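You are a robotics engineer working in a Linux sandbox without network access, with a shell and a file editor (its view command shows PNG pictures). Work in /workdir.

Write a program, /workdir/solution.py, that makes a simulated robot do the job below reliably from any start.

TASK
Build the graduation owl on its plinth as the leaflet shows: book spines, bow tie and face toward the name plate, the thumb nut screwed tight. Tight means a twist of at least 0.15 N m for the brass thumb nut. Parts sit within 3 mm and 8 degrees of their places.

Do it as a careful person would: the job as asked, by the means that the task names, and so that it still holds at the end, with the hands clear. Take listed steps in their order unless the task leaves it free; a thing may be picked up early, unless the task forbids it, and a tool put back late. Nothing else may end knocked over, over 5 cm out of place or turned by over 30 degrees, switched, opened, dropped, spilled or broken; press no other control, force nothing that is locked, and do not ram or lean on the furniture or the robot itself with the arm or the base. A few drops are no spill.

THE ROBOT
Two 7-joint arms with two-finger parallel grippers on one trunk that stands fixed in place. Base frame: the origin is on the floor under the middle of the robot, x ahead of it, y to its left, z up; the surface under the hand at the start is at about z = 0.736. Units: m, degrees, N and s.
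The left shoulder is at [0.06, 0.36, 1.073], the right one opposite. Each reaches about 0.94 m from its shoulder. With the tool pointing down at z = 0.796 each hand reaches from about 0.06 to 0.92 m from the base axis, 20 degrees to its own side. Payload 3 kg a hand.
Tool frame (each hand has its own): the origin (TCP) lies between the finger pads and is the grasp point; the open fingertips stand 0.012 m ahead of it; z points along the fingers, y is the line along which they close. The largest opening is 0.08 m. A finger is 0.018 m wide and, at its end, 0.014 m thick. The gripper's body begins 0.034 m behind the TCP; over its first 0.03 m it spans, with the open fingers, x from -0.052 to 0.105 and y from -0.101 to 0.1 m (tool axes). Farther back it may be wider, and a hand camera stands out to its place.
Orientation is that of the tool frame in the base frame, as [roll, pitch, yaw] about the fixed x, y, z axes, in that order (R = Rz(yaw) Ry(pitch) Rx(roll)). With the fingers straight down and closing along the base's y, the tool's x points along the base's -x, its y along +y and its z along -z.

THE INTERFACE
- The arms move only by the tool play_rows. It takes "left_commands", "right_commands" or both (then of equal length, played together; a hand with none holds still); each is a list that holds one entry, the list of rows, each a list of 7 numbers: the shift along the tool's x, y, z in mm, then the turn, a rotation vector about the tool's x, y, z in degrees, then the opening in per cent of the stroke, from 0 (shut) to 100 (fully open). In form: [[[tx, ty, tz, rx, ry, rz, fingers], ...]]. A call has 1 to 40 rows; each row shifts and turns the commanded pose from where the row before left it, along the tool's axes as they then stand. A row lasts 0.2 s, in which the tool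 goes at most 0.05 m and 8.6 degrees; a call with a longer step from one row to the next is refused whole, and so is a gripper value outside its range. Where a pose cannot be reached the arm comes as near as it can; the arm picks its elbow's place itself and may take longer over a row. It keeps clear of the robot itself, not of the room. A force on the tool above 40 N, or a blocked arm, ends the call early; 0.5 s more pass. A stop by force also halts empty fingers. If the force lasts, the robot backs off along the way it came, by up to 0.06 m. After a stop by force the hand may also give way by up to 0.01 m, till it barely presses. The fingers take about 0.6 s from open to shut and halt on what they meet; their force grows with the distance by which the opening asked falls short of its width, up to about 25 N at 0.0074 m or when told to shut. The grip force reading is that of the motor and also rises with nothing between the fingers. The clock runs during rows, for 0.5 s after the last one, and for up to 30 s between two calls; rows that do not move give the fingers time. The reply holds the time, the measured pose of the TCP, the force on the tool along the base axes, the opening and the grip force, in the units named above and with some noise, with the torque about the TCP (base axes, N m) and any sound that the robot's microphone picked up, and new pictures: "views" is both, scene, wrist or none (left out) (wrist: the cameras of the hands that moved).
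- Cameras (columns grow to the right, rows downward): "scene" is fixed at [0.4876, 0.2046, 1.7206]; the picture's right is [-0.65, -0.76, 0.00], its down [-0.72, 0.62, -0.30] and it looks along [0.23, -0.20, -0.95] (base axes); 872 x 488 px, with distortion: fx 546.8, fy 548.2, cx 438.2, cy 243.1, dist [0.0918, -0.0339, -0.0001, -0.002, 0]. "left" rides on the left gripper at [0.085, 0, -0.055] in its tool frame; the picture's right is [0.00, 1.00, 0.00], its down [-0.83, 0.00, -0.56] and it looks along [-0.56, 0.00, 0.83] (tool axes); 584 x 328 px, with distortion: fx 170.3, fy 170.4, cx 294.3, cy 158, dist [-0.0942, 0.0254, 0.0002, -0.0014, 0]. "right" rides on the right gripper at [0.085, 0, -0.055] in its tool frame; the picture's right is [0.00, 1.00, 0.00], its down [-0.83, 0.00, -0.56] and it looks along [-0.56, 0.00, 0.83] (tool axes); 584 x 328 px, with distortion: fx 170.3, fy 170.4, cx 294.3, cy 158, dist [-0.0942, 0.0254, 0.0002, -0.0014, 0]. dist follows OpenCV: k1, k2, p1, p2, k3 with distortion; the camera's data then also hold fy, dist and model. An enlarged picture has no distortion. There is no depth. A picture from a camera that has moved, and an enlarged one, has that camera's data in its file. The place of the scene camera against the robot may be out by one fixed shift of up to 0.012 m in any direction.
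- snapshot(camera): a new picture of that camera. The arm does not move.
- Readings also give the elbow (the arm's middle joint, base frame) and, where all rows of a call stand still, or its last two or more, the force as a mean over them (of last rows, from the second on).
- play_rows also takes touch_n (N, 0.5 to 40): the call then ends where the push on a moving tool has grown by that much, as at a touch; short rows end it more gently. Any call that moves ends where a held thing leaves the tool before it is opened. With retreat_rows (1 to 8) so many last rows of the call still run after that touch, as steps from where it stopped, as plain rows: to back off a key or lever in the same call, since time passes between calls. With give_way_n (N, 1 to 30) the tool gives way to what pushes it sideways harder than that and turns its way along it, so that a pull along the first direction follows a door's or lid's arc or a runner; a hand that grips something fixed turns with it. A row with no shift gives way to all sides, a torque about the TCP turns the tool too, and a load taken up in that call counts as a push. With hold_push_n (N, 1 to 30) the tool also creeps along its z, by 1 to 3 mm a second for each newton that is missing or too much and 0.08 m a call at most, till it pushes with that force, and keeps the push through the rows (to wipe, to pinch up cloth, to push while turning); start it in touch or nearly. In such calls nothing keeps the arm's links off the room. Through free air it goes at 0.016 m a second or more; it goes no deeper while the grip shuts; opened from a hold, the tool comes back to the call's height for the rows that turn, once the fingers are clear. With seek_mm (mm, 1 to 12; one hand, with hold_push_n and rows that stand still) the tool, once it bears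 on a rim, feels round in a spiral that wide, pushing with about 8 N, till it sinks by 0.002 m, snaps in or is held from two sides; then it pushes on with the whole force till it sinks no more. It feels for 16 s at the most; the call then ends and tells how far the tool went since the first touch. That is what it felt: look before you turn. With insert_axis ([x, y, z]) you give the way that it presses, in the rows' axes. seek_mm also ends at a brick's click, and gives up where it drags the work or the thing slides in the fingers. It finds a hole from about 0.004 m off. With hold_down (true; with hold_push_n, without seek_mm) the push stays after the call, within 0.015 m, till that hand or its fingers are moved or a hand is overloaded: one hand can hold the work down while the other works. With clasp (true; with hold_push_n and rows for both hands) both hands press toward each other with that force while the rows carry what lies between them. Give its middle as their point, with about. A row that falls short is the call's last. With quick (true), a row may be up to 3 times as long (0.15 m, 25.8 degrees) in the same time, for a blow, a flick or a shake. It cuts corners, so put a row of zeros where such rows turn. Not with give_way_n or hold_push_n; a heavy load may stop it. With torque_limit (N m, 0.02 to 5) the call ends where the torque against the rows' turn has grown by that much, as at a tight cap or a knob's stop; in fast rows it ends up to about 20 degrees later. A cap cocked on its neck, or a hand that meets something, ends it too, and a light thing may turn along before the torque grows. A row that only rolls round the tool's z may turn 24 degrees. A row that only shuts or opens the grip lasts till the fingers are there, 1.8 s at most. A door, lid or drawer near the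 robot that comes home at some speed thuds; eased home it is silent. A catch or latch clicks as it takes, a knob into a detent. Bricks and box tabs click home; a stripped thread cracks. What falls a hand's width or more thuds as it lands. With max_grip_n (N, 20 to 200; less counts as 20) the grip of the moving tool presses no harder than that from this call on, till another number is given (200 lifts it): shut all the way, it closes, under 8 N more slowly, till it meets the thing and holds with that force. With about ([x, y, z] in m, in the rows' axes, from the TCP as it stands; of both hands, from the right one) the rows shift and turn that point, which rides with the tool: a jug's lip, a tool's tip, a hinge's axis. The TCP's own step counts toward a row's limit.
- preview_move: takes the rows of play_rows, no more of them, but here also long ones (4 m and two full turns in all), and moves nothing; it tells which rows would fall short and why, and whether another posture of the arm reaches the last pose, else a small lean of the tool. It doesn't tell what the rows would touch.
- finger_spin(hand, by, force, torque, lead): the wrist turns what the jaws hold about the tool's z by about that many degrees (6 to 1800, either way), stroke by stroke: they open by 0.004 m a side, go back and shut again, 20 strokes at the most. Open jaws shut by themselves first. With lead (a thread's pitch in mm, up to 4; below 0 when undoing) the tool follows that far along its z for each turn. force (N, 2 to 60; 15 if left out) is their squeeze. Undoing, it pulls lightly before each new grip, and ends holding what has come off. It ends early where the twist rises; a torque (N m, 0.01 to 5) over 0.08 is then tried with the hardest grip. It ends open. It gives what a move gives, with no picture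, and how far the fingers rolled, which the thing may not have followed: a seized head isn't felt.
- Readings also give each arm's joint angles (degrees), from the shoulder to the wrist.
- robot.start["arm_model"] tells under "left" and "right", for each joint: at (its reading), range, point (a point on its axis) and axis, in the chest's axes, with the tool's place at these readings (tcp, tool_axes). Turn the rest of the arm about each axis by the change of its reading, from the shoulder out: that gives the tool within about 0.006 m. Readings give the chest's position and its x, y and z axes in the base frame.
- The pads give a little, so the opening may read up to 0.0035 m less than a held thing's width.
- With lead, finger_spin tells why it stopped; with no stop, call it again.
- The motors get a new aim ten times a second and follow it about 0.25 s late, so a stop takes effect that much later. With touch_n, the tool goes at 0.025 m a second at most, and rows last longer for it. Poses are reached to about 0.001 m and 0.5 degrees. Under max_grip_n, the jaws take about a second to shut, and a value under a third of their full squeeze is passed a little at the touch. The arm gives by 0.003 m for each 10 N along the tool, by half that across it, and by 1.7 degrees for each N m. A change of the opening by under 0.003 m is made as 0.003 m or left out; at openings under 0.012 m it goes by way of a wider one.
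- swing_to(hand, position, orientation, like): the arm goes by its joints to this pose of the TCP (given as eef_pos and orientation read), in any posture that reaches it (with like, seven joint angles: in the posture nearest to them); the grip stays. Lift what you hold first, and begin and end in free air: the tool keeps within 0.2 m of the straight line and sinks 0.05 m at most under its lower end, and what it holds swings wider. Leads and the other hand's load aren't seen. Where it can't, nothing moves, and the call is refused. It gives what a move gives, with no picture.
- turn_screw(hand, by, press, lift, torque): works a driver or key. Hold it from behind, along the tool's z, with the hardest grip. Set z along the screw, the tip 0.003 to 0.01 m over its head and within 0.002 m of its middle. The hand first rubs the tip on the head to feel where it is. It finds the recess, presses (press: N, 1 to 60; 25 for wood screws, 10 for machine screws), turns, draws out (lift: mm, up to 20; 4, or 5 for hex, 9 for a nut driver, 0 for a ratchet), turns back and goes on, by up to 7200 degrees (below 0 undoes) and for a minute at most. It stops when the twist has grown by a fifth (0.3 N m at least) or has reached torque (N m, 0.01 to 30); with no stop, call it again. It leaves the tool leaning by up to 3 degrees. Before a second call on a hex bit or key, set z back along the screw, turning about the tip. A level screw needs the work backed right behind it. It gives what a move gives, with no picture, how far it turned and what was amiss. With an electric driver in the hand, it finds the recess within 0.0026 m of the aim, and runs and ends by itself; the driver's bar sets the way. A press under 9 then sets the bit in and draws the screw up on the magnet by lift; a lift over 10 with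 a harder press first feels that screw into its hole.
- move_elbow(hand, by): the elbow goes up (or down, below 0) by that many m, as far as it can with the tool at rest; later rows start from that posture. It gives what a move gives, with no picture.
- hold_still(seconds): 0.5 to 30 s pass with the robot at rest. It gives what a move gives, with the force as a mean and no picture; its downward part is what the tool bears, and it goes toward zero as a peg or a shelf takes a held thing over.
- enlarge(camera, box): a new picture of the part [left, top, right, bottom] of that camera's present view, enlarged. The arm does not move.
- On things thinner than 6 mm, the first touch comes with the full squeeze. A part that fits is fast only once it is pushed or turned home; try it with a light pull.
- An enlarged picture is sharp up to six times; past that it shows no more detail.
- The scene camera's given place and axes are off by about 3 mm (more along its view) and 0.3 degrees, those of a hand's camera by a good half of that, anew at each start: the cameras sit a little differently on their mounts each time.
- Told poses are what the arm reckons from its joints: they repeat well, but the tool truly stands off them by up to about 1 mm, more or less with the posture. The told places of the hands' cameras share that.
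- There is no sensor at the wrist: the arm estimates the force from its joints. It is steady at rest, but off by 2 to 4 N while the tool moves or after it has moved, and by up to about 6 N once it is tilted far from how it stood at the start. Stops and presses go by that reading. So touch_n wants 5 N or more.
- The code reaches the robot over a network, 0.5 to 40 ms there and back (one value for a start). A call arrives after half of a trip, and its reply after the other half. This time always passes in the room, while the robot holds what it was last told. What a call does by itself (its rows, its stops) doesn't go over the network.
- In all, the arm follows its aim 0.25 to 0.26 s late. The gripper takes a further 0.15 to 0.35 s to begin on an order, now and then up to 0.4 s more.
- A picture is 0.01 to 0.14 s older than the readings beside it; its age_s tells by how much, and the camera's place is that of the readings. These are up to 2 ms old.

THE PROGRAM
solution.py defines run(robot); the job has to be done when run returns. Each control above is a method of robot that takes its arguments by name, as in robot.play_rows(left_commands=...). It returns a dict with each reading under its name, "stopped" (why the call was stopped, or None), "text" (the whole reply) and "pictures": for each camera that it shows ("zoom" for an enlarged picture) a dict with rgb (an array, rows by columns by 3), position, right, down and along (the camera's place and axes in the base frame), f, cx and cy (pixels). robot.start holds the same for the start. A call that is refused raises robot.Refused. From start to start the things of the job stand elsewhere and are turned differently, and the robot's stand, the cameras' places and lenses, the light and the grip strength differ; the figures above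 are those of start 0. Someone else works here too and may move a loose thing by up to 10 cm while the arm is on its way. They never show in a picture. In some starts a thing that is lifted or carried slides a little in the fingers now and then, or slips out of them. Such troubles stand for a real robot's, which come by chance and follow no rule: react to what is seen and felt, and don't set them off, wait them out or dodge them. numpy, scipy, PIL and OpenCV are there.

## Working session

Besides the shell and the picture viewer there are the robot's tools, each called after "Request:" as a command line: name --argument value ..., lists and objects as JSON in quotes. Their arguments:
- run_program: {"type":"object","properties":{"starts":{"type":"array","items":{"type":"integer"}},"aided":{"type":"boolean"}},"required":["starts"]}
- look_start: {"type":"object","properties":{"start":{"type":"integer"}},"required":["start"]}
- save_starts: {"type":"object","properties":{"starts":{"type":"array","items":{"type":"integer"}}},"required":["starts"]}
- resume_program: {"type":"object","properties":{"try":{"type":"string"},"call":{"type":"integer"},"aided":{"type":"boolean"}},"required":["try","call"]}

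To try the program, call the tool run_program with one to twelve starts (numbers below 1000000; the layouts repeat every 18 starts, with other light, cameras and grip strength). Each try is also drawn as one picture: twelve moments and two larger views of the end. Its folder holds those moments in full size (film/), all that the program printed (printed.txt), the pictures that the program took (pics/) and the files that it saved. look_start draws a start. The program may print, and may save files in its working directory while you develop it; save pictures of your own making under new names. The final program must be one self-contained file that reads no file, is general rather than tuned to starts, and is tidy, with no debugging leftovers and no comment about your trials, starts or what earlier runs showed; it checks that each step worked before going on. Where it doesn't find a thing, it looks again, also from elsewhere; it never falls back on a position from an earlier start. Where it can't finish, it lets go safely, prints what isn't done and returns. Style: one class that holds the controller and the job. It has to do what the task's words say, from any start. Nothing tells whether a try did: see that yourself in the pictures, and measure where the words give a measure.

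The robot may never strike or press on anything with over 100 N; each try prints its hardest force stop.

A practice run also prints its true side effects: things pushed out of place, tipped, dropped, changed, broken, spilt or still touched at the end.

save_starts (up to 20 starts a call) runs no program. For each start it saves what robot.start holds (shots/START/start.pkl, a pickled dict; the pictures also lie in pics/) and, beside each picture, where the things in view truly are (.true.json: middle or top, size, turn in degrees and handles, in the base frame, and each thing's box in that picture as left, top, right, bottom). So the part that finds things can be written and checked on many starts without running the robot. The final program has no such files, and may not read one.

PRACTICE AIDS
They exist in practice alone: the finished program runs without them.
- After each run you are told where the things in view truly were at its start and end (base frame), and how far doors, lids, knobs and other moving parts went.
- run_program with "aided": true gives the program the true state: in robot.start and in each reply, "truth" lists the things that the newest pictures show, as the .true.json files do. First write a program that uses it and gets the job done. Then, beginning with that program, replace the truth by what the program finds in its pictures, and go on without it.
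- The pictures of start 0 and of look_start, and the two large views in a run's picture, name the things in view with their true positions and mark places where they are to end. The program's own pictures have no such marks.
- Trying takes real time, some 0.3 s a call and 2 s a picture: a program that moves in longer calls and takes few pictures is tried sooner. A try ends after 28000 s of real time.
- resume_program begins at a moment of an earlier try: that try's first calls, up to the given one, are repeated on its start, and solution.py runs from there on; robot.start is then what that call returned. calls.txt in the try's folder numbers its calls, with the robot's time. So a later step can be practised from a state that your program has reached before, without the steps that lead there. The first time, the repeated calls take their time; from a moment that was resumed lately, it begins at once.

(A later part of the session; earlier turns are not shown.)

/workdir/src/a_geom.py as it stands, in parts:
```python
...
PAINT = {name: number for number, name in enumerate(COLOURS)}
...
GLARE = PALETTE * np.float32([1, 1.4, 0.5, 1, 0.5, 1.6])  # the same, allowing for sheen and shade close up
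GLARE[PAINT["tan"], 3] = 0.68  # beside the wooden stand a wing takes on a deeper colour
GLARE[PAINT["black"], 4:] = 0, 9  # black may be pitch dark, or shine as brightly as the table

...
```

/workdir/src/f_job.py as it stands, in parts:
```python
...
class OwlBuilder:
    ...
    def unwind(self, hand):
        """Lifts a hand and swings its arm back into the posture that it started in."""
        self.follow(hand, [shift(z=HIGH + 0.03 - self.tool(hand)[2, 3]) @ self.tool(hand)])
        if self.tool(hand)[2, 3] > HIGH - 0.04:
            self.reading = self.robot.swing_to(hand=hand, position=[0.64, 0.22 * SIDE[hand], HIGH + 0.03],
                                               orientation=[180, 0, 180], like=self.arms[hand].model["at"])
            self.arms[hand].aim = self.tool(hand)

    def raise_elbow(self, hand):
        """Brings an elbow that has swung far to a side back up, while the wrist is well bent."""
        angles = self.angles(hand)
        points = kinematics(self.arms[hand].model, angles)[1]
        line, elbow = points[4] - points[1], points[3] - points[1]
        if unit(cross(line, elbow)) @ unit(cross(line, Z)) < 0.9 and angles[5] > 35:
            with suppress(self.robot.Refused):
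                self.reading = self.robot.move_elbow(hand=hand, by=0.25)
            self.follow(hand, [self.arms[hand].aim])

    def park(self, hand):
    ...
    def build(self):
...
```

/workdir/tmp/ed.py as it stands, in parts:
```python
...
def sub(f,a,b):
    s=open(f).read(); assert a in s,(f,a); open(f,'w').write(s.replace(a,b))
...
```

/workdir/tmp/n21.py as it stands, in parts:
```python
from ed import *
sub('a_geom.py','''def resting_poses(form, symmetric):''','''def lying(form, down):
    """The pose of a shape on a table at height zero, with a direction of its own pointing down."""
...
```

```bash
cd /workdir && sed -n 480,830p src/f_job.py
```

```text
        views = [self.close_up(held.hand, held.name)]

        def attempt(start, slack):
            quality, pose = grade(form, tool @ start, views, others, slack, 3 * MM, tool)
            way, angle = gap(inv(tool) @ pose, held.prior)
            return quality - 0.015 * (max(0, angle - 3) + max(0, way / MM - 3)), inv(tool) @ pose

        quality, pose = attempt(held.prior, (1, 1, 1, 1.5, 3, 2))
        if quality < held.quality - 0.15 or not near(pose, held.prior, 1.5 * MM, 3):
            sinks = [shift(*-tool[2, :3] * depth * MM) for depth in (0, 4, 8)]
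            starts = [pose] + [sink @ turn(Y, angle) @ held.prior for sink in sinks for angle in (-24, -12, 0, 12, 24)]
            loose, slid = best_of(attempt(start, (4, 1, 4, 4, 12, 4)) for start in starts)
            if loose > max(quality, FOUND - 0.1) + 0.1:
                quality, pose, held.prior = loose, slid, slid
        held.quality = quality
        if quality < FAINT:
            raise RuntimeError(f"the {held.name} has turned in the hand")
        steady, held.pose = matches(held.name, pose, held.pose, 1.2 * MM, 6 if "wing" in held.name else 2.5), pose
        self.note(held.name, tool @ pose)
        return steady

    def sight(self, over, name, marks):
        """Measures a thing from two places beside a pose of the loaded hand, with the same turn of
        the hand, and then takes the hand there. Each of the marks is a set of points to zoom in on."""
        hand, views, rays = self.held.hand, [], []
        tool, spot = over @ inv(self.held.pose), placed(self.known[name], marks[0])
        tools = np.array([shift(*move * MM) @ tool for move in lathe([(35, 15), (60, 15), (85, 25), (60, 50)], 12)])
        tools[:, 2, 3] = self.headroom(hand, tools)
        eyes = (tools @ self.arms[hand].mount)[:, :3, 3] - spot.mean(0)
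        costs = (self.effort(hand, tools) + 20 * norm(eyes, axis=1) + 20 * self.exposure(tools[:, :3, 3])
                 + [15 * self.hidden(hand, option, spot, name) for option in tools])
        for _ in range(2):
            best = np.argmin(costs + sum(12 * np.maximum(0.7 - norm(unit(eyes) - ray, axis=1), 0) for ray in rays))
            rays.append(unit(eyes[best]))
            self.travel(hand, tools[best])
            for mark in marks:
                views.append(self.zoom(hand, placed(self.known[name], mark)))
                views[-1].screens.append((SHAPES[self.held.name], self.known[self.held.name]))
        self.measure(name, views, (3, 3, 2, 0.2, 0.2, 4))
        self.check_grasp()
        return views

    # ------------------------------------------------------------ planning

    def elbow_room(self, hand, tool, width, cloud):
        """What it costs to have the hand at a pose among other things, and how wide it may open there."""
        for cost, extra, margin in ((0, 14, 7), (2, 11, 4), (5, 8, 1.5)):
            if rise_needed(self.arm_at(hand, tool, width + extra), cloud, self.table.z - margin * MM, margin * MM) <= 0:
                return cost, width + extra
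        return np.inf, width + extra

    def fall(self, hand, tool, width, cloud):
        """How far above a pose the hand has to stop and let go, to keep clear."""
        return max(0, rise_needed([(PALM, tool)], cloud, self.table.z, 3 * MM), *(
            rise_needed(self.arm_at(hand, tool, opening), cloud, self.table.z, MM) for opening in (width, width + 12)))

    def contortion(self, hand, tool):
        """What it costs an arm to come down to a tool pose from its first posture; 0 if no joint nears its end."""
        model, over, best = self.arms[hand].model, at(z=100) @ tool, np.inf
        for way in swings(self.chest @ kinematics(model, np.array(model["at"]))[0], over):
            miss, spare, _ = rehearse(model, model["at"], inv(self.chest) @ [*way[::2], blend(over, tool, 0.5), tool])
            best = min(best, max(0, miss[-3:].max() / MM - 2) + max(0, 4 - spare[-3:, 3:].min()))
            if not best:
                break
        return best

    def free_spots(self, name, count):
        """Well spread, handy places on the bare table with room for a thing."""
        own = widen(relief([(SHAPES[name], self.known[name])]), 8 * MM) > 0
        taken = relief(self.single_out(name)[1]) > 0
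        room = ndimage.distance_transform_edt((self.table.bare | own & (not self.held)) & ~taken) * CELL
        merit = np.minimum(room, 0.09) - 0.25 * abs(GRID[..., 0] - 0.66) - 0.08 * abs(GRID[..., 1])
        needed, out = min(norm(np.ptp(SHAPES[name].corners, axis=0)[:2]) / 2, 0.05) + 12 * MM, self.exposure(GRID)
        merit = np.where((room > needed) & (out < 0.14), merit - 0.3 * out - np.maximum(out - 0.06, 0), -np.inf)
        spots = []
        while len(spots) < count and np.isfinite(merit.max()):
            spots.append(GRID[np.unravel_index(merit.argmax(), merit.shape)])
            merit[norm(GRID - spots[-1], axis=-1) < 0.08] = -np.inf
        return spots

    def stops(self, name):
        """Places where a part may be put down to be gripped anew, and what each costs."""
        wing, upright = "wing" in name, RESTS[name][-2:] if name == "tassel" else RESTS[name][:1]
        rests = list(zip(RESTS[name][1:], (3, 2)) if wing else zip(upright, (0, 0)))  # a wing: tab up or down
        places = [(self.known["stand"] @ at(0, -30, 58) @ hook, 1) for hook in HOOKS if wing and "stand" in self.known]
        places += [(place, price + 40 * self.exposure(spot)) for spot in self.free_spots(name, 5)
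                   for rest, price in rests for place in turned_about(name, spot, self.table.z, [rest])[::2]]
        return [place for place, _ in places], [price for _, price in places]

    def rate(self, grips, places):
        """For each place of a thing, each hand and each grip: the arm's effort there and on its way up."""
        places, poses = np.reshape(places, (-1, 4, 4)), np.array([grip.pose for grip in grips])
        lowest = np.transpose([(placed(grip.pose, hand_shape(min(80, round(grip.width + 8))).corners)
                                @ places[:, 2, :3].T).min(0) + places[:, 2, 3] for grip in grips])
        place, grip = np.nonzero(lowest > self.table.z)
        tools, costs = places[place] @ poses[grip], np.full((len(places), 2, len(grips)), np.inf)
        lifted = tools.copy()
        lifted[:, 2, 3] = self.table.z + (POST + 40) * MM
        for side, hand in enumerate(HANDS):
            costs[place, side, grip] = np.maximum(self.effort(hand, tools), self.effort(hand, lifted))
        return costs.reshape(len(places), 2 * len(grips))

    def plan(self, name, goals, grips=None):
        """The cheapest way to bring a thing to one of some poses: its cost and its first move.
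        What hinders a grip at a place is worked out only once it lies on the cheapest route."""
        held, cloud = self.held, self.cloud(name)
        grips = list(grips or clear_of_table(name, shift(z=-self.table.z) @ self.known[name]))
        grips += [Record(pose=inv(held.pose), width=held.width, cost=0)] if held else []
        options = [(hand, grip) for hand in HANDS for grip in grips]
        gripping = np.array([grip.cost + 3 * self.tried[hand, grip.pose.tobytes()] for hand, grip in options], float)
        places, checked = [self.known[name], *goals], set()
        costs = self.rate(grips, places) + UNCHECKED
        if held:
            costs[0] = [0 if hand == held.hand and grip is grips[-1] else np.inf for hand, grip in options]
            gripping[len(grips) - 1::len(grips)] = np.inf
            checked.add((0, costs[0].argmin()))
        ends, direct = 1 + len(goals), True
        while True:
            cost, route = cheapest_route(costs[0] + (0 if held else gripping), costs[ends:], costs[1:ends], gripping)
            if direct and cost > REGRIP + 3 * UNCHECKED:
                stops, prices = self.stops(name)
                costs = np.vstack([costs, self.rate(grips, stops) + np.reshape(prices, (-1, 1)) / 2 + UNCHECKED])
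                places, direct = places + stops, False
                continue
            if not np.isfinite(cost):
                return Record(cost=cost)
            visits = [0] + [ends + stop for _, stop in route[:-1]] + [1 + route[-1][1]]
            fresh = {(place, option) for k, (option, _) in enumerate(route) for place in visits[k:k + 2]} - checked
            if not fresh:
                hand, grip = options[route[0][0]]
                return Record(cost=cost, hand=hand, grip=grip, goal=places[visits[1]], last=len(route) == 1)
            for place, option in fresh:
                hand, grip = options[option]
                fits = held and grip is grips[-1] or slips_over(self.single_out(name)[0], places[place], grip)
                final = place < ends and places[place] is not places[0]
                costs[place, option] += (self.hindrance(name, places[place], hand, grip, cloud, final) - UNCHECKED
                                         if fits else np.inf)
            checked |= fresh

    def hindrance(self, name, place, hand, grip, cloud, final):
        """What the things around and the ends of the joints add to the cost of a grip on a thing at a place."""
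        tool = place @ grip.pose
        if final and name == "nut" and tool[2, 2] > -0.997:
            return np.inf
        if final and "wing" in name and not self.held:  # it turns a little as it is gripped: keep well off the post
            cloud = np.vstack([cloud, placed(self.known["plinth"], lathe([(10, 176), (8, POST + 6)]) * MM)])
        if final:
            fall = self.fall(hand, tool, grip.width, cloud) / MM
            cost = fall / FALLS.get(name, 3) if fall < LONGEST_FALLS.get(name, 70) - (0 if self.held else 2) else np.inf
        else:
            cost = self.elbow_room(hand, tool, grip.width, cloud)[0]
        if cost < 50:
            unseen = self.screened(hand, at(z=20) @ tool, name, at(z=20) @ place)
            cost += 20 * max(0, unseen - (0.4 if final and "wing" not in name else 0.1))
            cost += self.contortion(hand, tool) if self.effort(hand, tool) > 0.7 else 0
        return cost

    # ------------------------------------------------------------ handling

    def approach(self, name, hand, grip):
        """Looks at a thing and puts the open fingers round it, unless it is too far from where it was taken to be."""
        planned, views = self.known[name], []
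        self.arms[hand].jaws = min(80, self.elbow_room(hand, planned @ grip.pose, grip.width, self.cloud(name))[1])
        self.travel(hand, at(z=100) @ planned @ grip.pose)
        self.check_surroundings(hand, planned[:3, 3])
        slack = (4, 4, 2, 4, 4, 10) if "wing" in name or planned[2, 2] < 0.999 else (4, 4, 2, 0.5, 0.5, 10)
        views.append(self.close_up(hand, name))
        self.measure(name, views, slack, (-10, 0, 10))
        if not near(self.known[name], planned, 7 * MM, 15):
            return False
        self.travel(hand, at(z=45) @ self.known[name] @ grip.pose)
        views.append(self.close_up(hand, name))
        self.measure(name, views, slack, (-6, 0, 6))
        if grade(SHAPES[name], self.known[name], views[1:], self.things(name), (1, 1, 1, 1, 1, 2))[0] < FAINT:
            self.miss(name)
        self.note_resting(name, self.known[name])
        self.tried[hand, grip.pose.tobytes()] += 1
        if np.isinf(self.elbow_room(hand, at(z=1) @ self.known[name] @ grip.pose, grip.width, self.cloud(name))[0]):
            return False
        self.reach(hand, [at(z=height) @ self.known[name] @ grip.pose for height in (30, 0)], touch_n=TOUCH)
        return True

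    def pick(self, name, hand, grip):
        """Grips a thing and lifts it."""
        if not self.approach(name, hand, grip):
            return
        pose = self.known[name]
        self.squeeze(hand)
        self.handled.add(name)
        width, prior = self.opening(hand) + 1, inv(self.tool(hand)) @ pose
        if 3.5 < width < grip.width + 5:
            self.held = Record(name=name, hand=hand, width=width, prior=prior, pose=prior, quality=SURE)
        if not self.held or width < grip.width - 5:
            self.suspects.add(name)
            raise RuntimeError(f"the fingers did not close on the {name} as they should")
        self.table.bare |= widen(relief([(SHAPES[name], pose)], self.table.z + 5 * MM), 5 * MM) > 0
        self.reach(hand, [at(z=20) @ pose @ grip.pose], pace=8)
        self.check_grasp()

    def lower(self, goal, height, touch=TOUCH):
        """Brings the held thing gently to a height in millimetres over a pose, or till it touches.
        Gives the height that it got to."""
        self.follow(self.held.hand, [at(z=height) @ goal @ inv(self.held.pose)], touch_n=touch)
        return (self.known[self.held.name][2, 3] - goal[2, 3]) / MM

    def hover(self, goal, height):
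        """Holds the thing in the hand exactly over a pose."""
        self.travel(self.held.hand, at(z=height + 6) @ goal @ inv(self.held.pose))
        for _ in range(4):
            steady = self.check_grasp()
            self.reach(self.held.hand, [at(z=height) @ goal @ inv(self.held.pose)], pace=5)
            if steady:
                return

    def release(self, extra=11):
        """Opens the fingers by some millimetres and lifts the hand off the thing."""
        held, self.held = self.held, None
        self.set_jaws(held.hand, held.width + extra)
        self.reach(held.hand, [at(z=45) @ self.tool(held.hand)], pace=15)

    def put_down(self, goal):
        """Sets the held thing on the table, or a wing in the stand."""
        name = self.held.name
        if placed(goal, SHAPES[name].corners)[:, 2].min() > self.table.z + 8 * MM:
            return self.insert("stand", inv(self.known["stand"]) @ goal, HOOK_MARKS, 14, 8)
        self.hover(goal, 8)
        if self.lower(goal, 0) > 4:
            raise RuntimeError(f"something is in the way of the {name}")
        self.release()
        self.note(name, goal)

    def insert(self, base, seat, marks, entry, depth):
        """Lowers the held part to its seat on another thing. It meets that thing at a height entry
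        over the seat, and has found its way in once it is lower by depth; both in millimetres.
        The part stays in the hand if that, on a close look, has no room to set it down."""
        held = self.held
        for _ in range(3):
            self.sight(at(z=entry + 5) @ self.known[base] @ seat, base, marks)
            goal = self.known[base] @ seat
            self.hover(goal, entry + 4)
            stop = self.fall(held.hand, goal @ inv(held.pose), held.width, self.cloud(held.name)) / MM
            if stop >= LONGEST_FALLS.get(held.name, 70):
                return
            inside = max(entry - depth, stop)
            if self.lower(goal, inside) < inside + 2 and (
                    self.check_grasp() or matches(held.name, self.known[held.name], at(z=inside) @ goal, 2.5 * MM, 10)):
                if self.lower(goal, stop) > stop + 10:  # it binds till it has turned a little in the fingers
                    self.lower(goal, stop, 2 * TOUCH)
                self.release()
                self.known[held.name] = goal
                return
            self.reach(held.hand, [at(z=entry + 12) @ goal @ inv(held.pose)], pace=10)
        raise RuntimeError(f"the {held.name} does not go onto the {base}")

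    def screw_on(self, seat):
        """Sets the held nut on the end of the thread and screws it down."""
        self.sight(at(z=14) @ self.known["plinth"] @ seat, "plinth", POST_MARKS)
        goal = self.known["plinth"] @ seat
        self.hover(goal, 12)
        self.lower(goal, 6, 5)
        hand, self.held, self.known["nut"] = self.held.hand, None, goal
        self.tighten(hand)

    def tighten(self, hand):
        """Screws the nut between the fingers down, with the tassel in its place. It is tight once it has twice
        running borne the twist asked for without following: it forces the jaws apart or takes the owl along."""
        for tolerance in (3.5, 4, 5, 6.5):
            self.spin_down(hand)
            self.view_tassel(hand)
            if near(self.built["tassel"], OWL["tassel"], 5 * MM, tolerance):
                break
            self.straddle(hand, KNOB)
            self.spin(hand, by=-150, lead=-PITCH)
            self.straighten_tassel(hand)
            self.straddle(hand, KNOB)
        else:
            raise RuntimeError("the tassel does not stay in its place")
        signs, depth, seat = 0, PRESSES[0], self.built["tassel"]
        for _ in range(16):
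            twist, spread = self.nip_up(hand, depth)
            signs = (signs + 1) * ((self.follow_owl(hand) > 8 or spread > 0.7) and twist > TWIST)
            depth, self.tight = PRESSES[1] if signs else depth, signs == 2
            dragged = rotvec(inv(self.built["tassel"]) @ seat)[2]
            if dragged > 3:
                self.rub_back(hand, min(1.4 * dragged, 10))
            if self.tight:
                return self.reach(hand, [at(z=35) @ self.tool(hand)], pace=15)
        raise RuntimeError("the nut does not get tight")

    def spin(self, hand, **how):
        """Spins the nut. The hand and the owl may creep over the table together as it does."""
        before = self.tool(hand)
        self.reading = self.robot.finger_spin(hand=hand, force=15, **how)
        self.arms[hand].aim, self.arms[hand].jaws = self.tool(hand), 36
        for name in ("plinth", "nut"):
            self.note(name, shift(*(self.tool(hand) - before)[:2, 3]) @ self.known[name])

    def spin_down(self, hand):
        """Spins the nut till its twist rises twice running or the owl turns along."""
        arm, stops = self.arms[hand], 0
        for _ in range(20):
            self.spin(hand, by=40 if stops else 450, torque=SNUG, lead=PITCH)
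            stops = (stops + 1) * ("twist" in self.reading["text"])
            if self.follow_owl(hand) > 30 or stops == 2:
                return
            over = (self.known["tassel"] @ KNOB - arm.aim)[:3, 3]
            self.follow(hand, [shift(*over) @ level(arm.aim @ DOWN) @ DOWN])
        raise RuntimeError("the nut does not come down the thread")

    def press_board(self, hand, stroke, depth):
        """Presses the owl to the table with the open fingertips on both sides of the tassel's cord, ready for a
        clockwise stroke. They lean, so that their ridges cannot catch under the nut. Gives the rows for one
        millimetre down and for one degree of the stroke."""
        middle = self.known["tassel"] @ at(z=14)
        strokes = [[middle @ turn(Z, yaw + side * stroke / 2) @ DOWN @ turn(Y, lean) for side in (1, -1)]
                   for yaw in (0, 180) for lean in (20, -20)]
        start = min(strokes, key=lambda ends: sum(min(self.effort(hand, end), 9) + self.best_way(hand, end)[0]
                                                  for end in ends))[0]
        sink, screw = np.kron(np.eye(2), -start[2, :3])
        self.travel(hand, at(z=25) @ start)
        self.reach(hand, [at(z=6) @ start], touch_n=TOUCH)
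        self.follow(hand, [start], pace=4)
        self.play(hand, [depth / 2 * sink] * 2)
        return sink, screw

    def nip_up(self, hand, depth):
        """Turns the nut on by one flat. Gives the twist felt and the millimetres by which it forced the jaws apart."""
        arm, torques, openings = self.arms[hand], [], []
        sink, screw = self.press_board(hand, FLAT, depth)
        arm.jaws = 0
        self.play(hand, [STILL] * 3)
        for _ in range(5):
            self.play(hand, [FLAT / 10 * screw] * 2)
            torques.append(self.reading[hand + "_wrist_torque"][2])
            openings.append(self.opening(hand))
        arm.jaws = 36
        self.play(hand, [STILL] * 4)
        twist = max(torques) - self.reading[hand + "_wrist_torque"][2]
        self.play(hand, [-(depth + 8) * sink])
        arm.aim = self.tool(hand)
        return twist, max(openings - np.minimum.accumulate(openings))

    def rub_back(self, hand, degrees):
        """Turns the mortarboard back, which the fingertips drag along within its play on the post."""
        arm = self.arms[hand]
        arm.jaws = 44
        sink, screw = self.press_board(hand, -degrees, PRESSES[2])
        self.play(hand, [-degrees / 4 * screw] * 4 + [STILL] * 2 + [-(PRESSES[2] + 8) * sink])
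        arm.aim, arm.jaws = self.tool(hand), 36
        self.follow_owl(hand)
```

```bash
cd /workdir && sed -n 830,1130p src/f_job.py
```

```text
    def straddle(self, hand, place):
        """Brings the open fingers down on both sides of a place on the tassel."""
        tools = [self.known["tassel"] @ place @ turn(Z, yaw) @ DOWN for yaw in (0, 180)]
        tool = min(tools, key=lambda tool: min(self.effort(hand, tool), 9) + self.best_way(hand, tool)[0])
        self.travel(hand, at(z=30) @ tool)
        self.reach(hand, [tool], touch_n=TOUCH)

    def view_tassel(self, hand):
        self.straddle(hand, at(25, 0, 55))
        self.follow_owl(hand)

    def straighten_tassel(self, hand):
        """Leads the tassel back to its place, with its knot loosely between the fingers."""
        self.view_tassel(hand)
        self.straddle(hand, at(3, 0, 4) @ KNOT)
        for opening in (23, 19, 15.5, 12):
            self.set_jaws(hand, opening)
        start, goal = self.known["tassel"], self.places("tassel")[0]
        hold = inv(start) @ self.arms[hand].aim
        self.reach(hand, [blend(start, goal, share / 4) @ hold for share in range(5)], pace=2)
        self.set_jaws(hand, 36)
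        self.note("tassel", goal)

    def follow_owl(self, hand):
        """Measures the owl and its tassel anew under a hand at the nut. Gives the degrees that the owl has turned."""
        before, nut = self.known["plinth"], [(SHAPES["nut"], self.known["nut"])]
        views = [self.overview(hand, sharp=False), self.zoom(hand, placed(self.known["tassel"], lathe([(50, 0)]) * MM))]
        guess = sweep(self.owl, [before @ turn(Z, yaw) for yaw in range(0, 360, 5)], views, 8 * MM, nut)[0][1]
        guess = fit(self.owl, guess, views, (4, 4, 0.1, 0.1, 0.1, 5), nut, 6 * MM)[0]
        self.note("plinth", max(guess, guess @ turn(Z, 180), key=lambda pose: (  # it looks much alike both ways round
            agreement(self.owl, pose, views, nut, 70)[0] / MM ** 2 - gap(pose, before)[1])))
        self.note("plinth", level(fit(SHAPES["plinth"], self.known["plinth"], views, (0.3, 0.3, 0.1, 0.1, 0.1, 5),
                                      self.things("plinth"), 6 * MM)[0]))
        self.known["nut"] = self.known["plinth"] @ OWL["nut"]
        tassel = tassel_swing(level(self.known["tassel"]), views, self.things("tassel"))
        quality, seen = grade(SHAPES["tassel"], tassel, views, self.things("tassel"), (2, 2, 1, 0.1, 0.1, 4))
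        if quality > FOUND:
            x, y, _ = (inv(tassel) @ seen @ KNOT)[:3, 3]
            self.note("tassel", tassel @ turn(Z, np.degrees(np.arctan2(y, x))))
        return gap(before, self.known["plinth"])[1]

    def mount(self, goal):
        """Puts the held part in its place on the owl and checks it there, unless the hand has no room."""
        name, hand, seat = self.held.name, self.held.hand, inv(self.known["plinth"]) @ goal
        if "wing" in name:
            self.insert("body", inv(OWL["body"]) @ seat, SLOT_MARKS, 14, 8)
        elif name == "nut":
            self.screw_on(seat)
        else:
            self.insert("plinth", seat, POST_MARKS, POST - seat[2, 3] / MM, 27)
        if self.held:
            return
        self.measure(name, [self.close_up(hand, name)], (1, 1, 3, 3, 3, 5))
        if not self.accept(name):
            raise RuntimeError(f"the {name} does not sit in its place")

    def accept(self, name):
        """Counts a part as mounted if it was last seen in its place."""
        middle = shift(*SHAPES[name].middle * ("wing" in name))
        place = inv(self.known["plinth"]) @ self.known[name] @ middle
        for seat in self.seats[name]:
            if near(place, seat @ middle, 3.5 * MM, PLAY.get(name, 7)) and (self.tight or name != "nut"):
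                self.built[name] = seat
                self.note("plinth", self.known["plinth"])
                self.owl = owl_shape(self.built)
                return True
        return False

    def set_aside(self):
        """Lays the held thing on a free spot, turned so that it comes to lie well."""
        held, cloud = self.held, self.cloud(self.held.name)
        spots = [shift(*spot, self.table.z) @ turn(Z, yaw) for spot in self.free_spots(held.name, 8)
                 for yaw in range(0, 360, 30)]
        tools, costs = landings(held.name, held.pose)
        tools = np.reshape(spots, (-1, 1, 4, 4)) @ tools
        costs = costs + self.effort(held.hand, tools) + np.linspace(0, 3, len(spots))[:, None]
        for tool in tools[np.isfinite(costs)][np.argsort(costs[np.isfinite(costs)])]:
            if self.elbow_room(held.hand, tool, held.width + 9, cloud)[0] < 3 and not self.contortion(held.hand, tool):
                self.travel(held.hand, at(z=30) @ tool)
                self.lower(tool @ held.pose, 0, 6)
                self.release(20)
                return self.forget(held.name)
        raise RuntimeError(f"there is no room to lay the {held.name} down")

    def recover(self):
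        """Gets the hands clear and empty after a failed step."""
        for hand in HANDS:
            if not self.held and self.arms[hand].jaws < self.opening(hand) - 1:
                self.set_jaws(hand, self.opening(hand) + 10)
            if self.tool(hand)[2, 3] < HIGH - 0.06:
                self.follow(hand, [at(z=50) @ self.tool(hand)], pace=15)
        if self.held:
            self.set_aside()

    # ------------------------------------------------------------ the steps

    def bring(self, name, goals, limit=np.inf):
        """Gets a thing into a hand that can take it to one of the poses that goals() gives, by way of other
        places if it has to be gripped anew. Gives that pose, or None where the way costs more than a limit."""
        for _ in range(14):
            if name not in self.known:
                self.survey(name)
            if name not in self.known:
                raise RuntimeError(f"the {name} is not to be seen")
            move = self.plan(name, goals())
            if self.held and np.isinf(move.cost):
                self.set_aside()
            elif not self.held and move.cost >= limit:
                return None
            elif not self.held:
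                self.pick(name, move.hand, move.grip)
            elif move.last:
                return move.goal
            else:
                self.put_down(move.goal)
                limit -= REGRIP
        raise RuntimeError(f"the {name} could not be gripped well")

    def places(self, name):
        return [self.known["plinth"] @ seat for seat in self.seats[name]]

    def add(self, name):
        """Mounts a part; where that is awkward, other things are moved first."""
        if name in self.known:
            if name == "nut" and near(self.known[name], self.places(name)[0], 12 * MM, 180):
                move = self.plan(name, [self.known[name]], seating_grips(name))
                if np.isfinite(move.cost) and self.approach(name, move.hand, move.grip):
                    self.tighten(move.hand)
            if self.accept(name):
                return
        limit = AWKWARD
        for _ in range(8):
            goal = self.bring(name, lambda: self.places(name), limit)
            up = self.known[name][2]
            if goal is not None:
                self.mount(goal)
            elif np.isinf(limit) or max(up[2], up[0] * ("wing" in name)) < 0.85:
                self.fish_out(name)
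            elif not (self.clear_way(self.loose(name), name, self.places(name)) or self.bring_in_reach(name, "nut")):
                limit = np.inf
            if name in self.built:
                return
        raise RuntimeError(f"no grip takes the {name} to its place")

    def shift_to(self, name, goals):
        """Puts a thing at one of some poses on the table, if it can."""
        goal = self.bring(name, lambda: goals) if goals else None
        if goal is not None:
            self.put_down(goal)
        return goal is not None

    def loose(self, but):
        return [name for name in SEATS if name in self.known and name not in (but, *self.built)]

    def plan_without(self, others, name, goals, grips=None):
        """The plan for a part if some other things were not there."""
        known = dict(self.known)
        for other in others:
            self.forget(other)
        move = self.plan(name, goals, grips)
        self.known = known
        return move

    def arm_in(self, name, move):
        """The arm at the beginning and at the end of a move."""
        return [piece for pose in (self.known[name], move.goal)
                for piece in self.arm_at(move.hand, pose @ move.grip.pose, move.grip.width + 14)]

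    def clear_way(self, others, name, goals, grips=None):
        """Moves the one of some things that hinders a good grip on a part most. Tells whether it did."""
        move = self.plan_without(others, name, goals, grips)
        if move.cost >= (np.inf if grips else AWKWARD):
            return False
        arm = self.arm_in(name, move)
        others = [other for other in others if meets(arm, other, self.known[other], 7 * MM)]
        return any(self.shift_to(other, [place for place in self.stops(other)[0] if not meets(arm, other, place)])
                   for other in sorted(others, key=lambda other: self.plan_without([other], name, goals, grips).cost))

    def fish_out(self, name):
        """Picks up anyhow a part that has tipped over or is hemmed in, and lays it down better.
        Where no grip is free, a neighbour is moved away first."""
        goals, grips = [self.known[name]], list(makeshift_grips(name, self.known[name], self.table.z))
        move = self.plan(name, goals, grips)
        if np.isfinite(move.cost):
            self.pick(name, move.hand, move.grip)
        elif not self.clear_way(self.loose(name) + ["plinth"] * ("tassel" not in self.built), name, goals, grips):
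            raise RuntimeError(f"no grip is free on the {name}")
        if self.held:
            self.set_aside()

    def outlook(self, place, names, limit=np.inf):
        """What it would cost, up to a limit, to mount some parts in turn with the plinth at a place."""
        known, built, total = dict(self.known), dict(self.built), 0
        for name in names:
            if total < limit:
                self.note("plinth", place)
                cost = self.plan(name, self.places(name)).cost
                if cost > AWKWARD:  # it helps if only loose parts are in the way, or if it can at least be fetched
                    cost = min(cost, AWKWARD + self.plan_without(self.loose(name), name, self.places(name)).cost,
                               2 * AWKWARD + self.plan(name, [self.known[name]]).cost)
                total += min(cost, 3 * AWKWARD)
                self.built[name] = self.seats[name][0]
        self.known, self.built = known, built
        return total

    def haulage(self, place, cloud):
        """What it costs to carry the plinth to a place, by how far and high it goes and how cramped it is there."""
        here, form = self.known["plinth"], SHAPES["plinth"]
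        track = [(form, blend(here, place, share)) for share in np.linspace(0, 1, 7)]
        rise = rise_needed(track, cloud, self.table.z, 12 * MM)
        way, angle = gap(here, place)
        return (REGRIP + 200 * rise + 30 * way + angle / 60 + 60 * self.exposure(place[:3, 3])
                + 4 * (rise_needed([(form, place)], cloud, 0, 30 * MM) > 0))

    def bring_in_reach(self, *names):
        """Turns or moves the plinth by its post if that makes some parts much easier to mount. Tells whether it did."""
        if "tassel" in self.built:
            return False
        here, cloud = self.known["plinth"], self.cloud("plinth")
        names = [name for name in names if name in self.known and name not in self.built]
        spots = [here[:2, 3] - (back, 0) for back in (0, 0.02, 0.04)] + self.free_spots("plinth", 8)
        places = [place for spot in spots for place in turned_about("plinth", spot, self.table.z, RESTS["plinth"])]
        places = np.array([here] + [p for p in places if rise_needed([(SHAPES["plinth"], p)], cloud, 0, 8 * MM) <= 0])
        moving = np.array([0] + [self.haulage(place, cloud) for place in places[1:]])
        hopes, doubts, costs = moving.copy(), np.zeros(len(places)), np.full(len(places), np.inf)
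        for name in names:
            fetch = self.plan_without(["plinth", *self.loose(name)], name, [self.known[name]])
            arm = self.arm_in(name, fetch) if np.isfinite(fetch.cost) else []
            doubts += [15 * meets(arm, "plinth", place) for place in places]
            grips = seating_grips(name)
            ends = self.rate(grips, places @ self.seats[name][0]) + [grip.cost for grip in grips] * 2
            hopes += np.minimum((ends + np.minimum(self.rate(grips, self.known[name]), 8)).min(1), 100)
        best = 0
        for _ in range(11):
            cost = moving[best] + self.plan("plinth", [places[best]]).cost if best else 0
            costs[best] = cost + self.outlook(places[best], names, costs.min() - cost)
            doubts += min(costs[best] - hopes[best], 100) * (0.2 * near(places, places[best], 0.09, 360)
                                                             + 0.8 * near(places, places[best], 0.05, 40))
            untried = np.flatnonzero(np.isinf(costs) & (hopes + 6 < costs.min()))
            if not len(untried):
                break
            best = untried[np.argmin((hopes + doubts)[untried])]
        return bool(costs.argmin()) and self.shift_to("plinth", [places[costs.argmin()]])

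    def pair_wings(self, *wings):
        """Settles which wing goes to which side, and first."""
        if not all(wing in self.known for wing in wings):
            raise RuntimeError("a wing is not to be seen")
        costs = np.minimum([[self.plan(wing, [self.known["plinth"] @ seat]).cost for seat in SEATS[wing]]
                            for wing in wings], 100)
        sides = (0, 1) if np.trace(costs) <= np.trace(costs[::-1]) else (1, 0)
        order = np.argsort(costs[(0, 1), sides])
        self.known.update(zip(wings, [self.known[wings[k]] for k in order]))
        self.seats.update(zip(wings, [[SEATS["wing"][sides[k]]] for k in order]))

    def persist(self, step, *names):
        """Tries a step on some parts several times, with a new look at everything in between."""
        self.suspects.clear()
        self.tried.clear()
        self.setbacks.clear()
        for attempt in range(12):
            try:
                if attempt:
                    self.recover()
                    self.survey(*names)
                return step(*names)
            except Exception as trouble:
                print(f"Trouble: {trouble}.")
                self.setbacks += [self.heading] * bool(self.heading)
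        raise RuntimeError("a step failed too often")

    def withdraw(self):
        """Lays down what is still in a hand and takes both hands away."""
        with suppress(Exception):
            self.recover()
        for hand in HANDS:
            with suppress(Exception):
                self.park(hand)

    def build(self):
        parts = list(SEATS)
        with suppress(Exception):
            self.persist(self.survey, *parts)
            for number, name in enumerate(parts):
                if name == "wing":
                    self.persist(self.pair_wings, "wing", "second wing")
                if name in LOOK_AHEAD:
                    self.persist(self.bring_in_reach, *parts[number:number + LOOK_AHEAD[name]])
                self.persist(self.add, name)
        self.withdraw()
        missing = [name for name in parts if name not in self.built]
        print(f"Not done: {', '.join(missing)}." if missing else "The owl is built and its nut is tight.")


def run(robot):
    OwlBuilder(robot).build()
```

```bash
cd /workdir && cat src/e_plan.py; cat tmp/ed.py; cat tmp/t.sh; ls runs | tail -12
```

```text
# ---------------------------------------------------------------- reach and clearance

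DOWN = turn(Y, 180)  # fingers down, the camera toward -x
SIDE = {"left": 1, "right": -1}
OTHER = {"left": "right", "right": "left"}
HIGH = 1.04  # a height of the tool that clears all that stands on the table
SWAY = 0.045  # how far the forearm may be from where it would be with the elbow up
NEAREST_WALL = 0.55  # the room is free at least this far to the left
PARK = {hand: shift(0.41, 0.38 * SIDE[hand], HIGH) @ DOWN for hand in HANDS}
PALM = shape(*hand_shape(0).solids[4:])
FOREARM = shape(solid("any", np.vstack([lathe([(50, -115), (50, 115)], 8)[:, [0, 2, 1]], lathe([(58, -390)], 8)]), 0))


def forearm_pose(shoulder, tools):
    """Where the forearm of an arm with its elbow up is for tool poses: at the wrist, y along
    the wrist's hinge and z pointing away from the elbow."""
    upper, lower = 0.3266, 0.3928
    axis = tools[..., :3, 2]
    hub = tools[..., :3, 3] - 0.207 * axis - shoulder
    hinge = unit(cross(Z, hub))
    for _ in range(6):
        wrist = hub - 0.088 * unit(cross(axis, hinge))
        span, plane = norm(wrist, axis=-1), unit(cross(Z, wrist))
        dip = np.arccos(np.clip((span ** 2 + lower ** 2 - upper ** 2) / (2 * span * lower), -1, 1)) + 0.2116
        along = unit(wrist) * np.cos(dip)[..., None] + unit(cross(plane, wrist)) * np.sin(dip)[..., None]
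        straight = np.clip(dot(along, axis), 0, 1)[..., None] ** 2  # near a straight wrist the elbow helps out
        hinge = unit(cross(along, axis) + 0.8 * straight * plane + 0.3 * hinge)
    poses, across = np.array(tools), unit(cross(hinge, along))
    poses[..., :3, :] = np.stack([across, cross(along, across), along, wrist + shoulder], -1)
    return poses


def crowding(hand, joints, wall):
    """How near joints are to the other hand at rest or to a wall on the left; over 1 is too near."""
    apart = norm(joints[..., :2] - PARK[OTHER[hand]][:2, 3], axis=-1)
    wall = np.maximum(NEAREST_WALL, wall - 0.14 * abs(0.8 - joints[..., 0]))  # it may run askew
    return np.maximum((0.45 - apart) / 0.17, (joints[..., 1] + 0.18 - wall) / 0.06)


def strain(hand, shoulder, tools, wall):
    """How hard tool poses are for an arm: 0 is easy, infinite is out of reach or crowded."""
    arm = forearm_pose(shoulder, tools)
    hinge, along, wrist = (arm[..., :3, k] for k in (1, 2, 3))
    axis, point = tools[..., :3, 2], tools[..., :3, 3]
    span, out = norm(wrist - shoulder, axis=-1), unit(cross(axis, hinge))
    twist = np.degrees(np.arccos(np.clip(dot(hinge, unit(cross(Z, wrist - shoulder))), -1, 1)))
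    flex = np.degrees(np.arctan2(dot(cross(along, axis), hinge), dot(along, axis)))
    roll = SIDE[hand] * np.degrees(np.arctan2(-dot(tools[..., :3, 1], out), -dot(tools[..., :3, 0], out)))
    joints = np.array([point - 0.06 * axis, point - 0.207 * axis, wrist])
    used = [(span - 0.64) / 0.074, (0.4 - span) / 0.12, (twist - 45) / 85, (abs(flex - 73) - 48) / 50,
            (abs((roll + 225) % 360 - 180) - 120) / 36, crowding(hand, joints, wall).max(0), 20 * axis[..., 2]]
    used = np.maximum(used, 0)
    cocked = np.maximum(axis[..., 2] - along[..., 2] + 0.05, 0) * np.maximum(dot(along, axis), 0)
    flat = np.maximum(axis[..., 2] + 0.55, 0)
    return np.where(used.max(0) < 1, (2 * used ** 3 + 6 * used ** 12).sum(0) + 9 * cocked + 40 * flat ** 2, np.inf)


def kinematics(model, angles):
    """The tool's pose, and a point and the axis of each joint, for joint angles; in the chest's axes."""
    link, points, axes = np.eye(4), [], []
    for point, axis, angle in zip(np.array(model["point"]), np.array(model["axis"]), angles - model["at"]):
        points.append(link[:3, :3] @ point + link[:3, 3])
        axes.append(link[:3, :3] @ axis)
        link = link @ shift(*point) @ turn(axis, angle) @ shift(*-point)
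    tool = shift(*model["tcp"])
    tool[:3, :3] = np.transpose(model["tool_axes"])
    return link @ tool, np.array(points), np.array(axes)


def rehearse(model, angles, way):
    """Follows tool poses with the least motion of the joints, as the arm does. Gives, for each pose,
    the miss, how near (in degrees) each joint is to its end, and the place of the elbow."""
    angles, (low, high) = np.array(angles, float), np.transpose(model["range"])
    misses, spare, elbows = [], [], []
    for goal in way:
        for _ in range(3):
            tool, points, axes = kinematics(model, angles)
            rates = np.r_[cross(axes, tool[:3, 3] - points).T, 0.3 * axes.T]
            miss = np.r_[goal[:3, 3] - tool[:3, 3], 0.3 * np.radians(rotvec(goal @ inv(tool)))]
            angles += np.degrees(rates.T @ np.linalg.solve(rates @ rates.T + 2e-4 * np.eye(6), miss))
        misses.append(norm(miss))
        spare.append(np.minimum(angles - low, high - angles))
        elbows.append(points[3])
    return np.array(misses), np.array(spare), np.array(elbows)


def tilt_of(tool):
    """The turn about a level axis that leans the tool from straight down, as a rotation vector."""
    return unit(cross(-Z, tool[:3, 2])) * np.degrees(np.arccos(np.clip(-tool[2, 2], -1, 1)))


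def swings(start, goal):
    """The two straight ways between tool poses, spinning one way round or the other, in small steps."""
    first, last = tilt_of(start), tilt_of(goal)
    upright = turn(-first) @ shift(*-start[:3, 3]) @ start
    short = rotvec(turn(-last) @ goal @ inv(upright))[2]
    for spin in (short, short - np.copysign(360, short)):
        count = 2 * int(max(gap(start, goal)[0] / 0.04, np.hypot(spin, norm(last - first)) / 7.5) + 1)
        yield np.array([shift(*(start[:3, 3] + s * (goal[:3, 3] - start[:3, 3]))) @ turn(first + s * (last - first))
                        @ turn(Z, s * spin) @ upright for s in np.linspace(0, 1, count + 1)])


def summit(things):
    """The highest point of (shape, pose) pairs over each small patch of the table."""
    points = np.vstack([np.zeros((0, 3))] + [placed(pose, form.skin) for form, pose in things])
    points = points[np.argsort(-points[:, 2])]
    return points[np.unique(np.round(points[:, :2] / (2 * MM)) @ (1, 4096), return_index=True)[1]]


def rise_needed(things, cloud, floor, margin):
    """How far (shape, pose) pairs have to go up (below 0: may go down) to stay above a floor and
    above a cloud of points, keeping a margin."""
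    need = -np.inf
    for form, pose in things:
        corners = placed(pose, form.corners)
        need = max(need, floor + margin - corners[:, 2].min())
        nearby = under(cloud, corners, margin)
        for piece in form.solids:
            points = under(nearby, placed(pose, piece.corners), margin)
            if len(points):
                normals = piece.planes[:, :3] @ pose[:3, :3].T
                slope = normals[:, 2:] + 1e-9
                meet = (normals @ (points - pose[:3, 3]).T + piece.planes[:, 3:] - margin) / slope
                first, last = meet[slope[:, 0] > 0].max(0), meet[slope[:, 0] < 0].min(0)
                need = last.max(where=last > first, initial=need)
    return need


def meets(things, name, pose, margin=25 * MM):
    """Whether (shape, pose) pairs that come down from above get near a thing at a pose."""
    return rise_needed(things, placed(pose, SHAPES[name].skin), 0, margin) > 0


def under(cloud, corners, margin):
    low, high = corners.min(0) - margin, corners.max(0) + margin
    x, y = cloud[:, 0], cloud[:, 1]
    return cloud[(x > low[0]) & (x < high[0]) & (y > low[1]) & (y < high[1])]


# ---------------------------------------------------------------- grips and seats

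def grip(yaw, lean, height, width, out=0.0, ahead=3.0, cost=0.0, skew=np.eye(4)):
    """A grip on a part. The fingers close along the part's y, turned by yaw, on a point at that
    height, out from its axis and ahead of the TCP. They lean about that line (above 0: the
    camera goes up). Opened, they clear its width."""
    pose = at(z=height) @ skew @ turn(Z, yaw) @ at(out) @ DOWN @ turn(Y, lean) @ at(z=-ahead)
    return Record(pose=pose, width=width, cost=cost + 2 * (lean < -20))


def grips_for(name):
    leans = (-70, -50, -32, -18, 0, 20, 35, 43, 50, 70)
    if "book" in name:
        length, width = np.ptp(SHAPES[name].corners, axis=0)[:2] / MM
        sides = [(0, width, 31, 0, 0), (90, length, 17, 3, 1)][:1 + (length < 77)]
        return [grip(yaw + half, lean, 8, span, out, ahead, cost) for yaw, span, end, ahead, cost in sides
                for half in (0, 180) for lean in leans for out in (-end, 0, end) if out * lean >= 0]
    if name == "body":
        return [grip(yaw, lean, 30, 55, 0, 4, abs(lean) / 100) for yaw in range(0, 360, 20) for lean in leans]
    if name == "head":
        return [grip(yaw + half, lean, 22, 56, 0, 4, 2 * (abs(yaw) > 20) + abs(lean) / 100)
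                for half in (90, 270) for yaw in (0, 16, -16, 60, -60) for lean in leans]
    if name == "collar":
        return [grip(yaw, lean, 6, 42, cost=3, skew=at(y=-7.4)) for yaw in (0, 180) for lean in leans] + [
            grip(yaw + half, lean, 6, 27.2) for half in (90, 270) for yaw in range(-28, 29, 14) for lean in leans]
    if name == "mortarboard":
        return [grip(yaw, lean, 14, 56, out, cost=abs(lean) / 100) for yaw in range(0, 360, 90) for lean in leans
                for out in (-17, 0, 17) if out * lean > 0 or not out]
    if name == "tassel":  # only with its ring at the very tips of the fingers does it get down to the mortarboard
        turns = [(yaw + half, abs(yaw) / 100) for half in (0, 180) for yaw in (0, 20, -20, 40, -40)]
        return [grip(yaw, 0, 3, 20.8, 0, 9.6, cost, at(3.2)) for yaw, cost in turns] + [
            grip(yaw, lean, 3, 20.8, -0.15 * np.sign(lean) * max(0, 45 - abs(lean)), 3, cost + min(abs(lean) / 15, 5))
            for yaw, cost in turns for lean in range(-75, 76, 15)]
    if name == "nut":
        return [grip(yaw, lean, 5, 25) for yaw in range(0, 360, 15) for lean in leans]
    if name == "plinth":
        return [grip(yaw, lean, height, width, 0, 2, cost + abs(lean) / 30)
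                for yaw in range(0, 360, 90) for lean in (-40, -20, 0, 20, 40)
                for height, width, cost in ((168, 10, 0), (178, 10, 15), (194, 5, 30))]
    skews = [(np.eye(4), 0)] + [(turn(axis, 15), 14) for axis in (X, -X, Z, -Z)]
    return [grip(yaw, lean, 29.4, 36, out * (abs(lean) > 30), 4, cost, skew)
            for yaw, out in ((0, 2), (180, -2)) for lean in range(-114, 121, 12) for skew, cost in skews]


def clear_of_table(name, *poses):
    """The grips on a thing, raised where the fingertips would touch a table at height zero
    as the thing rests on it or lies in some further poses."""
    keep, ups = (1.5 if name == "tassel" or "wing" in name else 2.5) * MM, np.array([*RESTS[name], *poses])[:, 2]
    for grip in grips_for(name):
        tips = placed(grip.pose, box(9.5, grip.width / 2 + 12, (-6.5, 12)) * MM)
        lifts = np.maximum(0, keep - (tips @ ups[:, :3].T).min(0) - ups[:, 3])[:, None] * ups[:, :3]
        _, tilted, steep = (ups[:, :3] @ grip.pose[:3, :3]).T
        offered = (steep < -0.55) & (abs(tilted) < 0.1)
        for lift in {tuple(lift) for lift in lifts[offered].round(4) + 0.0} or [(0, 0, 0)]:
            yield Record(pose=shift(*lift) @ grip.pose, width=grip.width, cost=grip.cost)


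HOOKS = [turn(Z, yaw) @ at(SLOT - TAB, 0, -BRIDGE) for yaw in (0, 180)]  # wings in a pair of slots
SEATS = {  # the parts' places on the plinth, in the leaflet's order
    "red book": [at(z=14)], "green book": [at(z=30)], "blue book": [at(z=46)], "body": [at(z=62)],
    "wing": [at(z=114) @ hook for hook in HOOKS], "second wing": [at(z=114) @ hook for hook in HOOKS],
    "collar": [at(z=114)], "head": [at(z=126)],
    "mortarboard": [at(z=166) @ turn(Z, yaw) for yaw in range(0, 360, 90)],
    "tassel": [at(z=182) @ turn(Z, -17)],  # the nut takes it on to -20
    "nut": [at(z=188) @ turn(Z, yaw) for yaw in range(0, 360, 30)],
}
FALLS = dict.fromkeys(("wing", "second wing", "tassel", "nut"), 0.3)  # the fall in mm that costs 1, else 3
LONGEST_FALLS = {  # how far in mm over its place a thing may be let go, else 70
    "wing": 6, "second wing": 6, "head": 57, "mortarboard": 17, "tassel": 3.5, "nut": 3, "plinth": 3,
}
PLAY = {"wing": 10, "second wing": 10, "nut": 20}  # by how many degrees a seated part may seem to be off, else 7
REGRIP = 11  # what it costs to put a thing down and grip it anew
OWL = {name: seats[name == "second wing"] for name, seats in SEATS.items()}


def matches(name, a, b, distance, degrees):
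    """Whether two poses of a part are near each other, at its hole or at a wing's tab."""
    tip = at(TAB, 0, 30) if "wing" in name else np.eye(4)
    return near(a @ tip, b @ tip, distance, degrees)


def owl_shape(built):
    """The plinth with some parts as one shape, without the faint edges between the books and the loose tassel."""
    return shape(*[solid(list(PAINT)[piece.paint], placed(pose, piece.corners) / MM,
                         3 if len(piece.rim) and "book" not in name else 0)
                   for name, pose in {"plinth": np.eye(4), **built}.items() if name != "tassel"
                   for piece in SHAPES[name].solids])


@lru_cache(None)
def seating_grips(name):
    """The grips by which a part can be taken all the way to its place on the owl."""
    before = list(OWL)[:list(OWL).index(name)]
    cloud = summit([(SHAPES["plinth"], np.eye(4))] + [(SHAPES[part], OWL[part]) for part in before])
    return [grip for grip in clear_of_table(name) if (name != "nut" or grip.pose[2, 2] < -0.999) and all(
        rise_needed([(hand_shape(min(80, round(grip.width + extra))), OWL[name] @ grip.pose)], cloud, 0, MM)
        < 2 * FALLS.get(name, 3) * MM for extra in (0, 12))]


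def landings(name, in_hand):
    """Tool poses in which a held part may be let go just over the origin, and what each costs.
    It is to come to lie as nearly upright as it can; a wing, with its tab down."""
    form, wanted = SHAPES[name], X if "wing" in name else Z
    tools = np.array([DOWN @ turn(Y, lean) for lean in range(-48, 67, 3)])
    parts = tools @ in_hand
    own, hands = placed(parts, form.corners)[..., 2].min(1), placed(tools, hand_shape(80).corners)[..., 2].min(1)
    fall = np.maximum(own - hands + 2 * MM, 0)
    tools[:, :3, 3] = np.c_[-placed(parts, form.middle[None])[:, 0, :2], fall - own]
    ends = toppled(form, parts[:, 2, :3])
    askew = ndimage.maximum_filter1d(np.arccos(0.9999 * ends @ wanted), 5)
    return tools, 20 * askew + 6 * norm(ends - parts[:, 2, :3], axis=1) + fall / (2 * MM)


def makeshift_grips(name, pose, table):
    """Grips straight across a part as it lies, for when no proper grip will do. They cost by how
    squarely the fingers meet it and by how well it can be laid down again."""
    skin = placed(pose, SHAPES[name].skin)
    pieces = matter(SHAPES[name])[:1 if name in ("body", "head") else 2]  # off its middle, a ball would shoot away
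    for piece, yaw, lean in itertools.product(pieces, range(0, 360, 10), (-34, -15, 10, 35, 51)):
        centre = placed(pose, piece.corners).mean(0)
        lowest = table - placed(DOWN @ turn(Y, lean), box(9.5, 0, 12) * MM)[:, 2].min() + 2 * MM
        frame = shift(*centre[:2], max(lowest, centre[2] + 2 * MM, skin[:, 2].max() - 22 * MM + abs(lean) * MM / 5))
        frame = frame @ turn(Z, yaw)
        x, y, z = placed(inv(frame @ DOWN @ turn(Y, lean)), skin).T / MM
        across, inner = (y[(abs(x) < half) & (abs(z - 2.5) < 9.5)] for half in (9.5, 5))
        if len(inner) and 4 < np.ptp(across) < 70:
            middle = inv(pose) @ frame @ at(y=(across.min() + across.max()) / 2)
            made = grip(0, lean, 0, np.ptp(across), 0, 0, skew=middle)
            made.cost += 2 * (made.width - np.ptp(inner)) + landings(name, inv(made.pose))[1].min()
            yield made


def slips_over(form, place, grip):
    """Whether the open hand can come down to a grip, and go up from it, without meeting the thing itself."""
    jaws = hand_shape(min(80, round(grip.width + 8)))
    return rise_needed([(jaws, place @ grip.pose)], placed(place, form.skin), 0, 0.5 * MM) <= 0


def cheapest_route(first, stops, last, gripping):
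    """The cheapest chain of grips from a start over up to three stops to an end. first holds a cost
    for each grip, stops and last a row of them for each place. Gives the cost and, for each
    move, the grip and the place at which it ends."""
    holding, links = [first], []
    for _ in range(3 if len(stops) else 0):
        arrive = holding[-1] + stops
        leave = arrive.min(1)[:, None] + stops + gripping + REGRIP
        holding.append(leave.min(0))
        links.append((arrive.argmin(1), leave.argmin(0)))
    totals = np.array(holding)[:, None] + last
    moves, end, choice = np.unravel_index(totals.argmin(), totals.shape)
    route = [(choice, end)]
    for came_with, came_from in reversed(links[:moves]):
        stop = came_from[route[0][0]]
        route.insert(0, (came_with[stop], stop))
    return totals.min(), route
import os
os.chdir('/workdir/src')
def sub(f,a,b):
    s=open(f).read(); assert a in s,(f,a); open(f,'w').write(s.replace(a,b))
def between(f,a,b,new):
    s=open(f).read(); i=s.index(a); j=s.index(b,i+1) if b else len(s); open(f,'w').write(s[:i]+new+s[j:])
def build(): os.system('sh /workdir/build.sh')
# terse story: run from to width
sh /workdir/tmp/s.sh $1 400 | grep -v "SURVEY\| ADD \|nip_up\|UNWIND\|force on the tool changed" | sed "s/\['[a-z_]*:[0-9].*\('[a-z_]*:[0-9]*', '[a-z_]*:[0-9]*'\)\]/\1/; s/ z0.7[0-9]* wall[0-9.]*//; s/doubt \[\] //; s/missing \[\] //; s/last=True/L/; s/last=False/-/; s/ [0-9]*s$//; s/^ *\([0-9]*\) [0-9]* /\1 /; s/\(FAILED[^[]*\)\[[^]]*\]/\1/" | awk -v a=${2:-0} -v b=${3:-99999} '$1>=a && $1<=b' | cut -c1-${4:-150}
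060_start5010
060_start5011
060_start5012
061_start5013
062_start5014
062_start5015
062_start5016
062_start5017
062_start5018
062_start5019
062_start5020
062_start5021
```

```bash
cd /workdir/tmp && cat > e900.py <<'EOF'
from ed import *
sub('a_geom.py','''GLARE[PAINT["black"], 4:] = 0, 9''','''GLARE[PAINT["pages"]] = 35, 20, 0.06, 0.45, 0, 14  # pages turn brown or black in the hand's shade
GLARE[PAINT["black"], 4:] = 0, 9''')
sub('f_job.py','''            self.reading = self.robot.swing_to(hand=hand, position=[0.64, 0.22 * SIDE[hand], HIGH + 0.03],
                                               orientation=[180, 0, 180], like=self.arms[hand].model["at"])
''','''            with suppress(self.robot.Refused):
                self.reading = self.robot.swing_to(hand=hand, position=[0.64, 0.22 * SIDE[hand], HIGH + 0.03],
                                                   orientation=[180, 0, 180], like=self.arms[hand].model["at"])
''')
build()
EOF
python3 e900.py; cd /workdir; sh tmp/t.sh 062_start5014 | grep -v "PUT_DOWN" | grep -B8 -A3 "did not get there" | cut -c1-170
```

```text
(no output)
```

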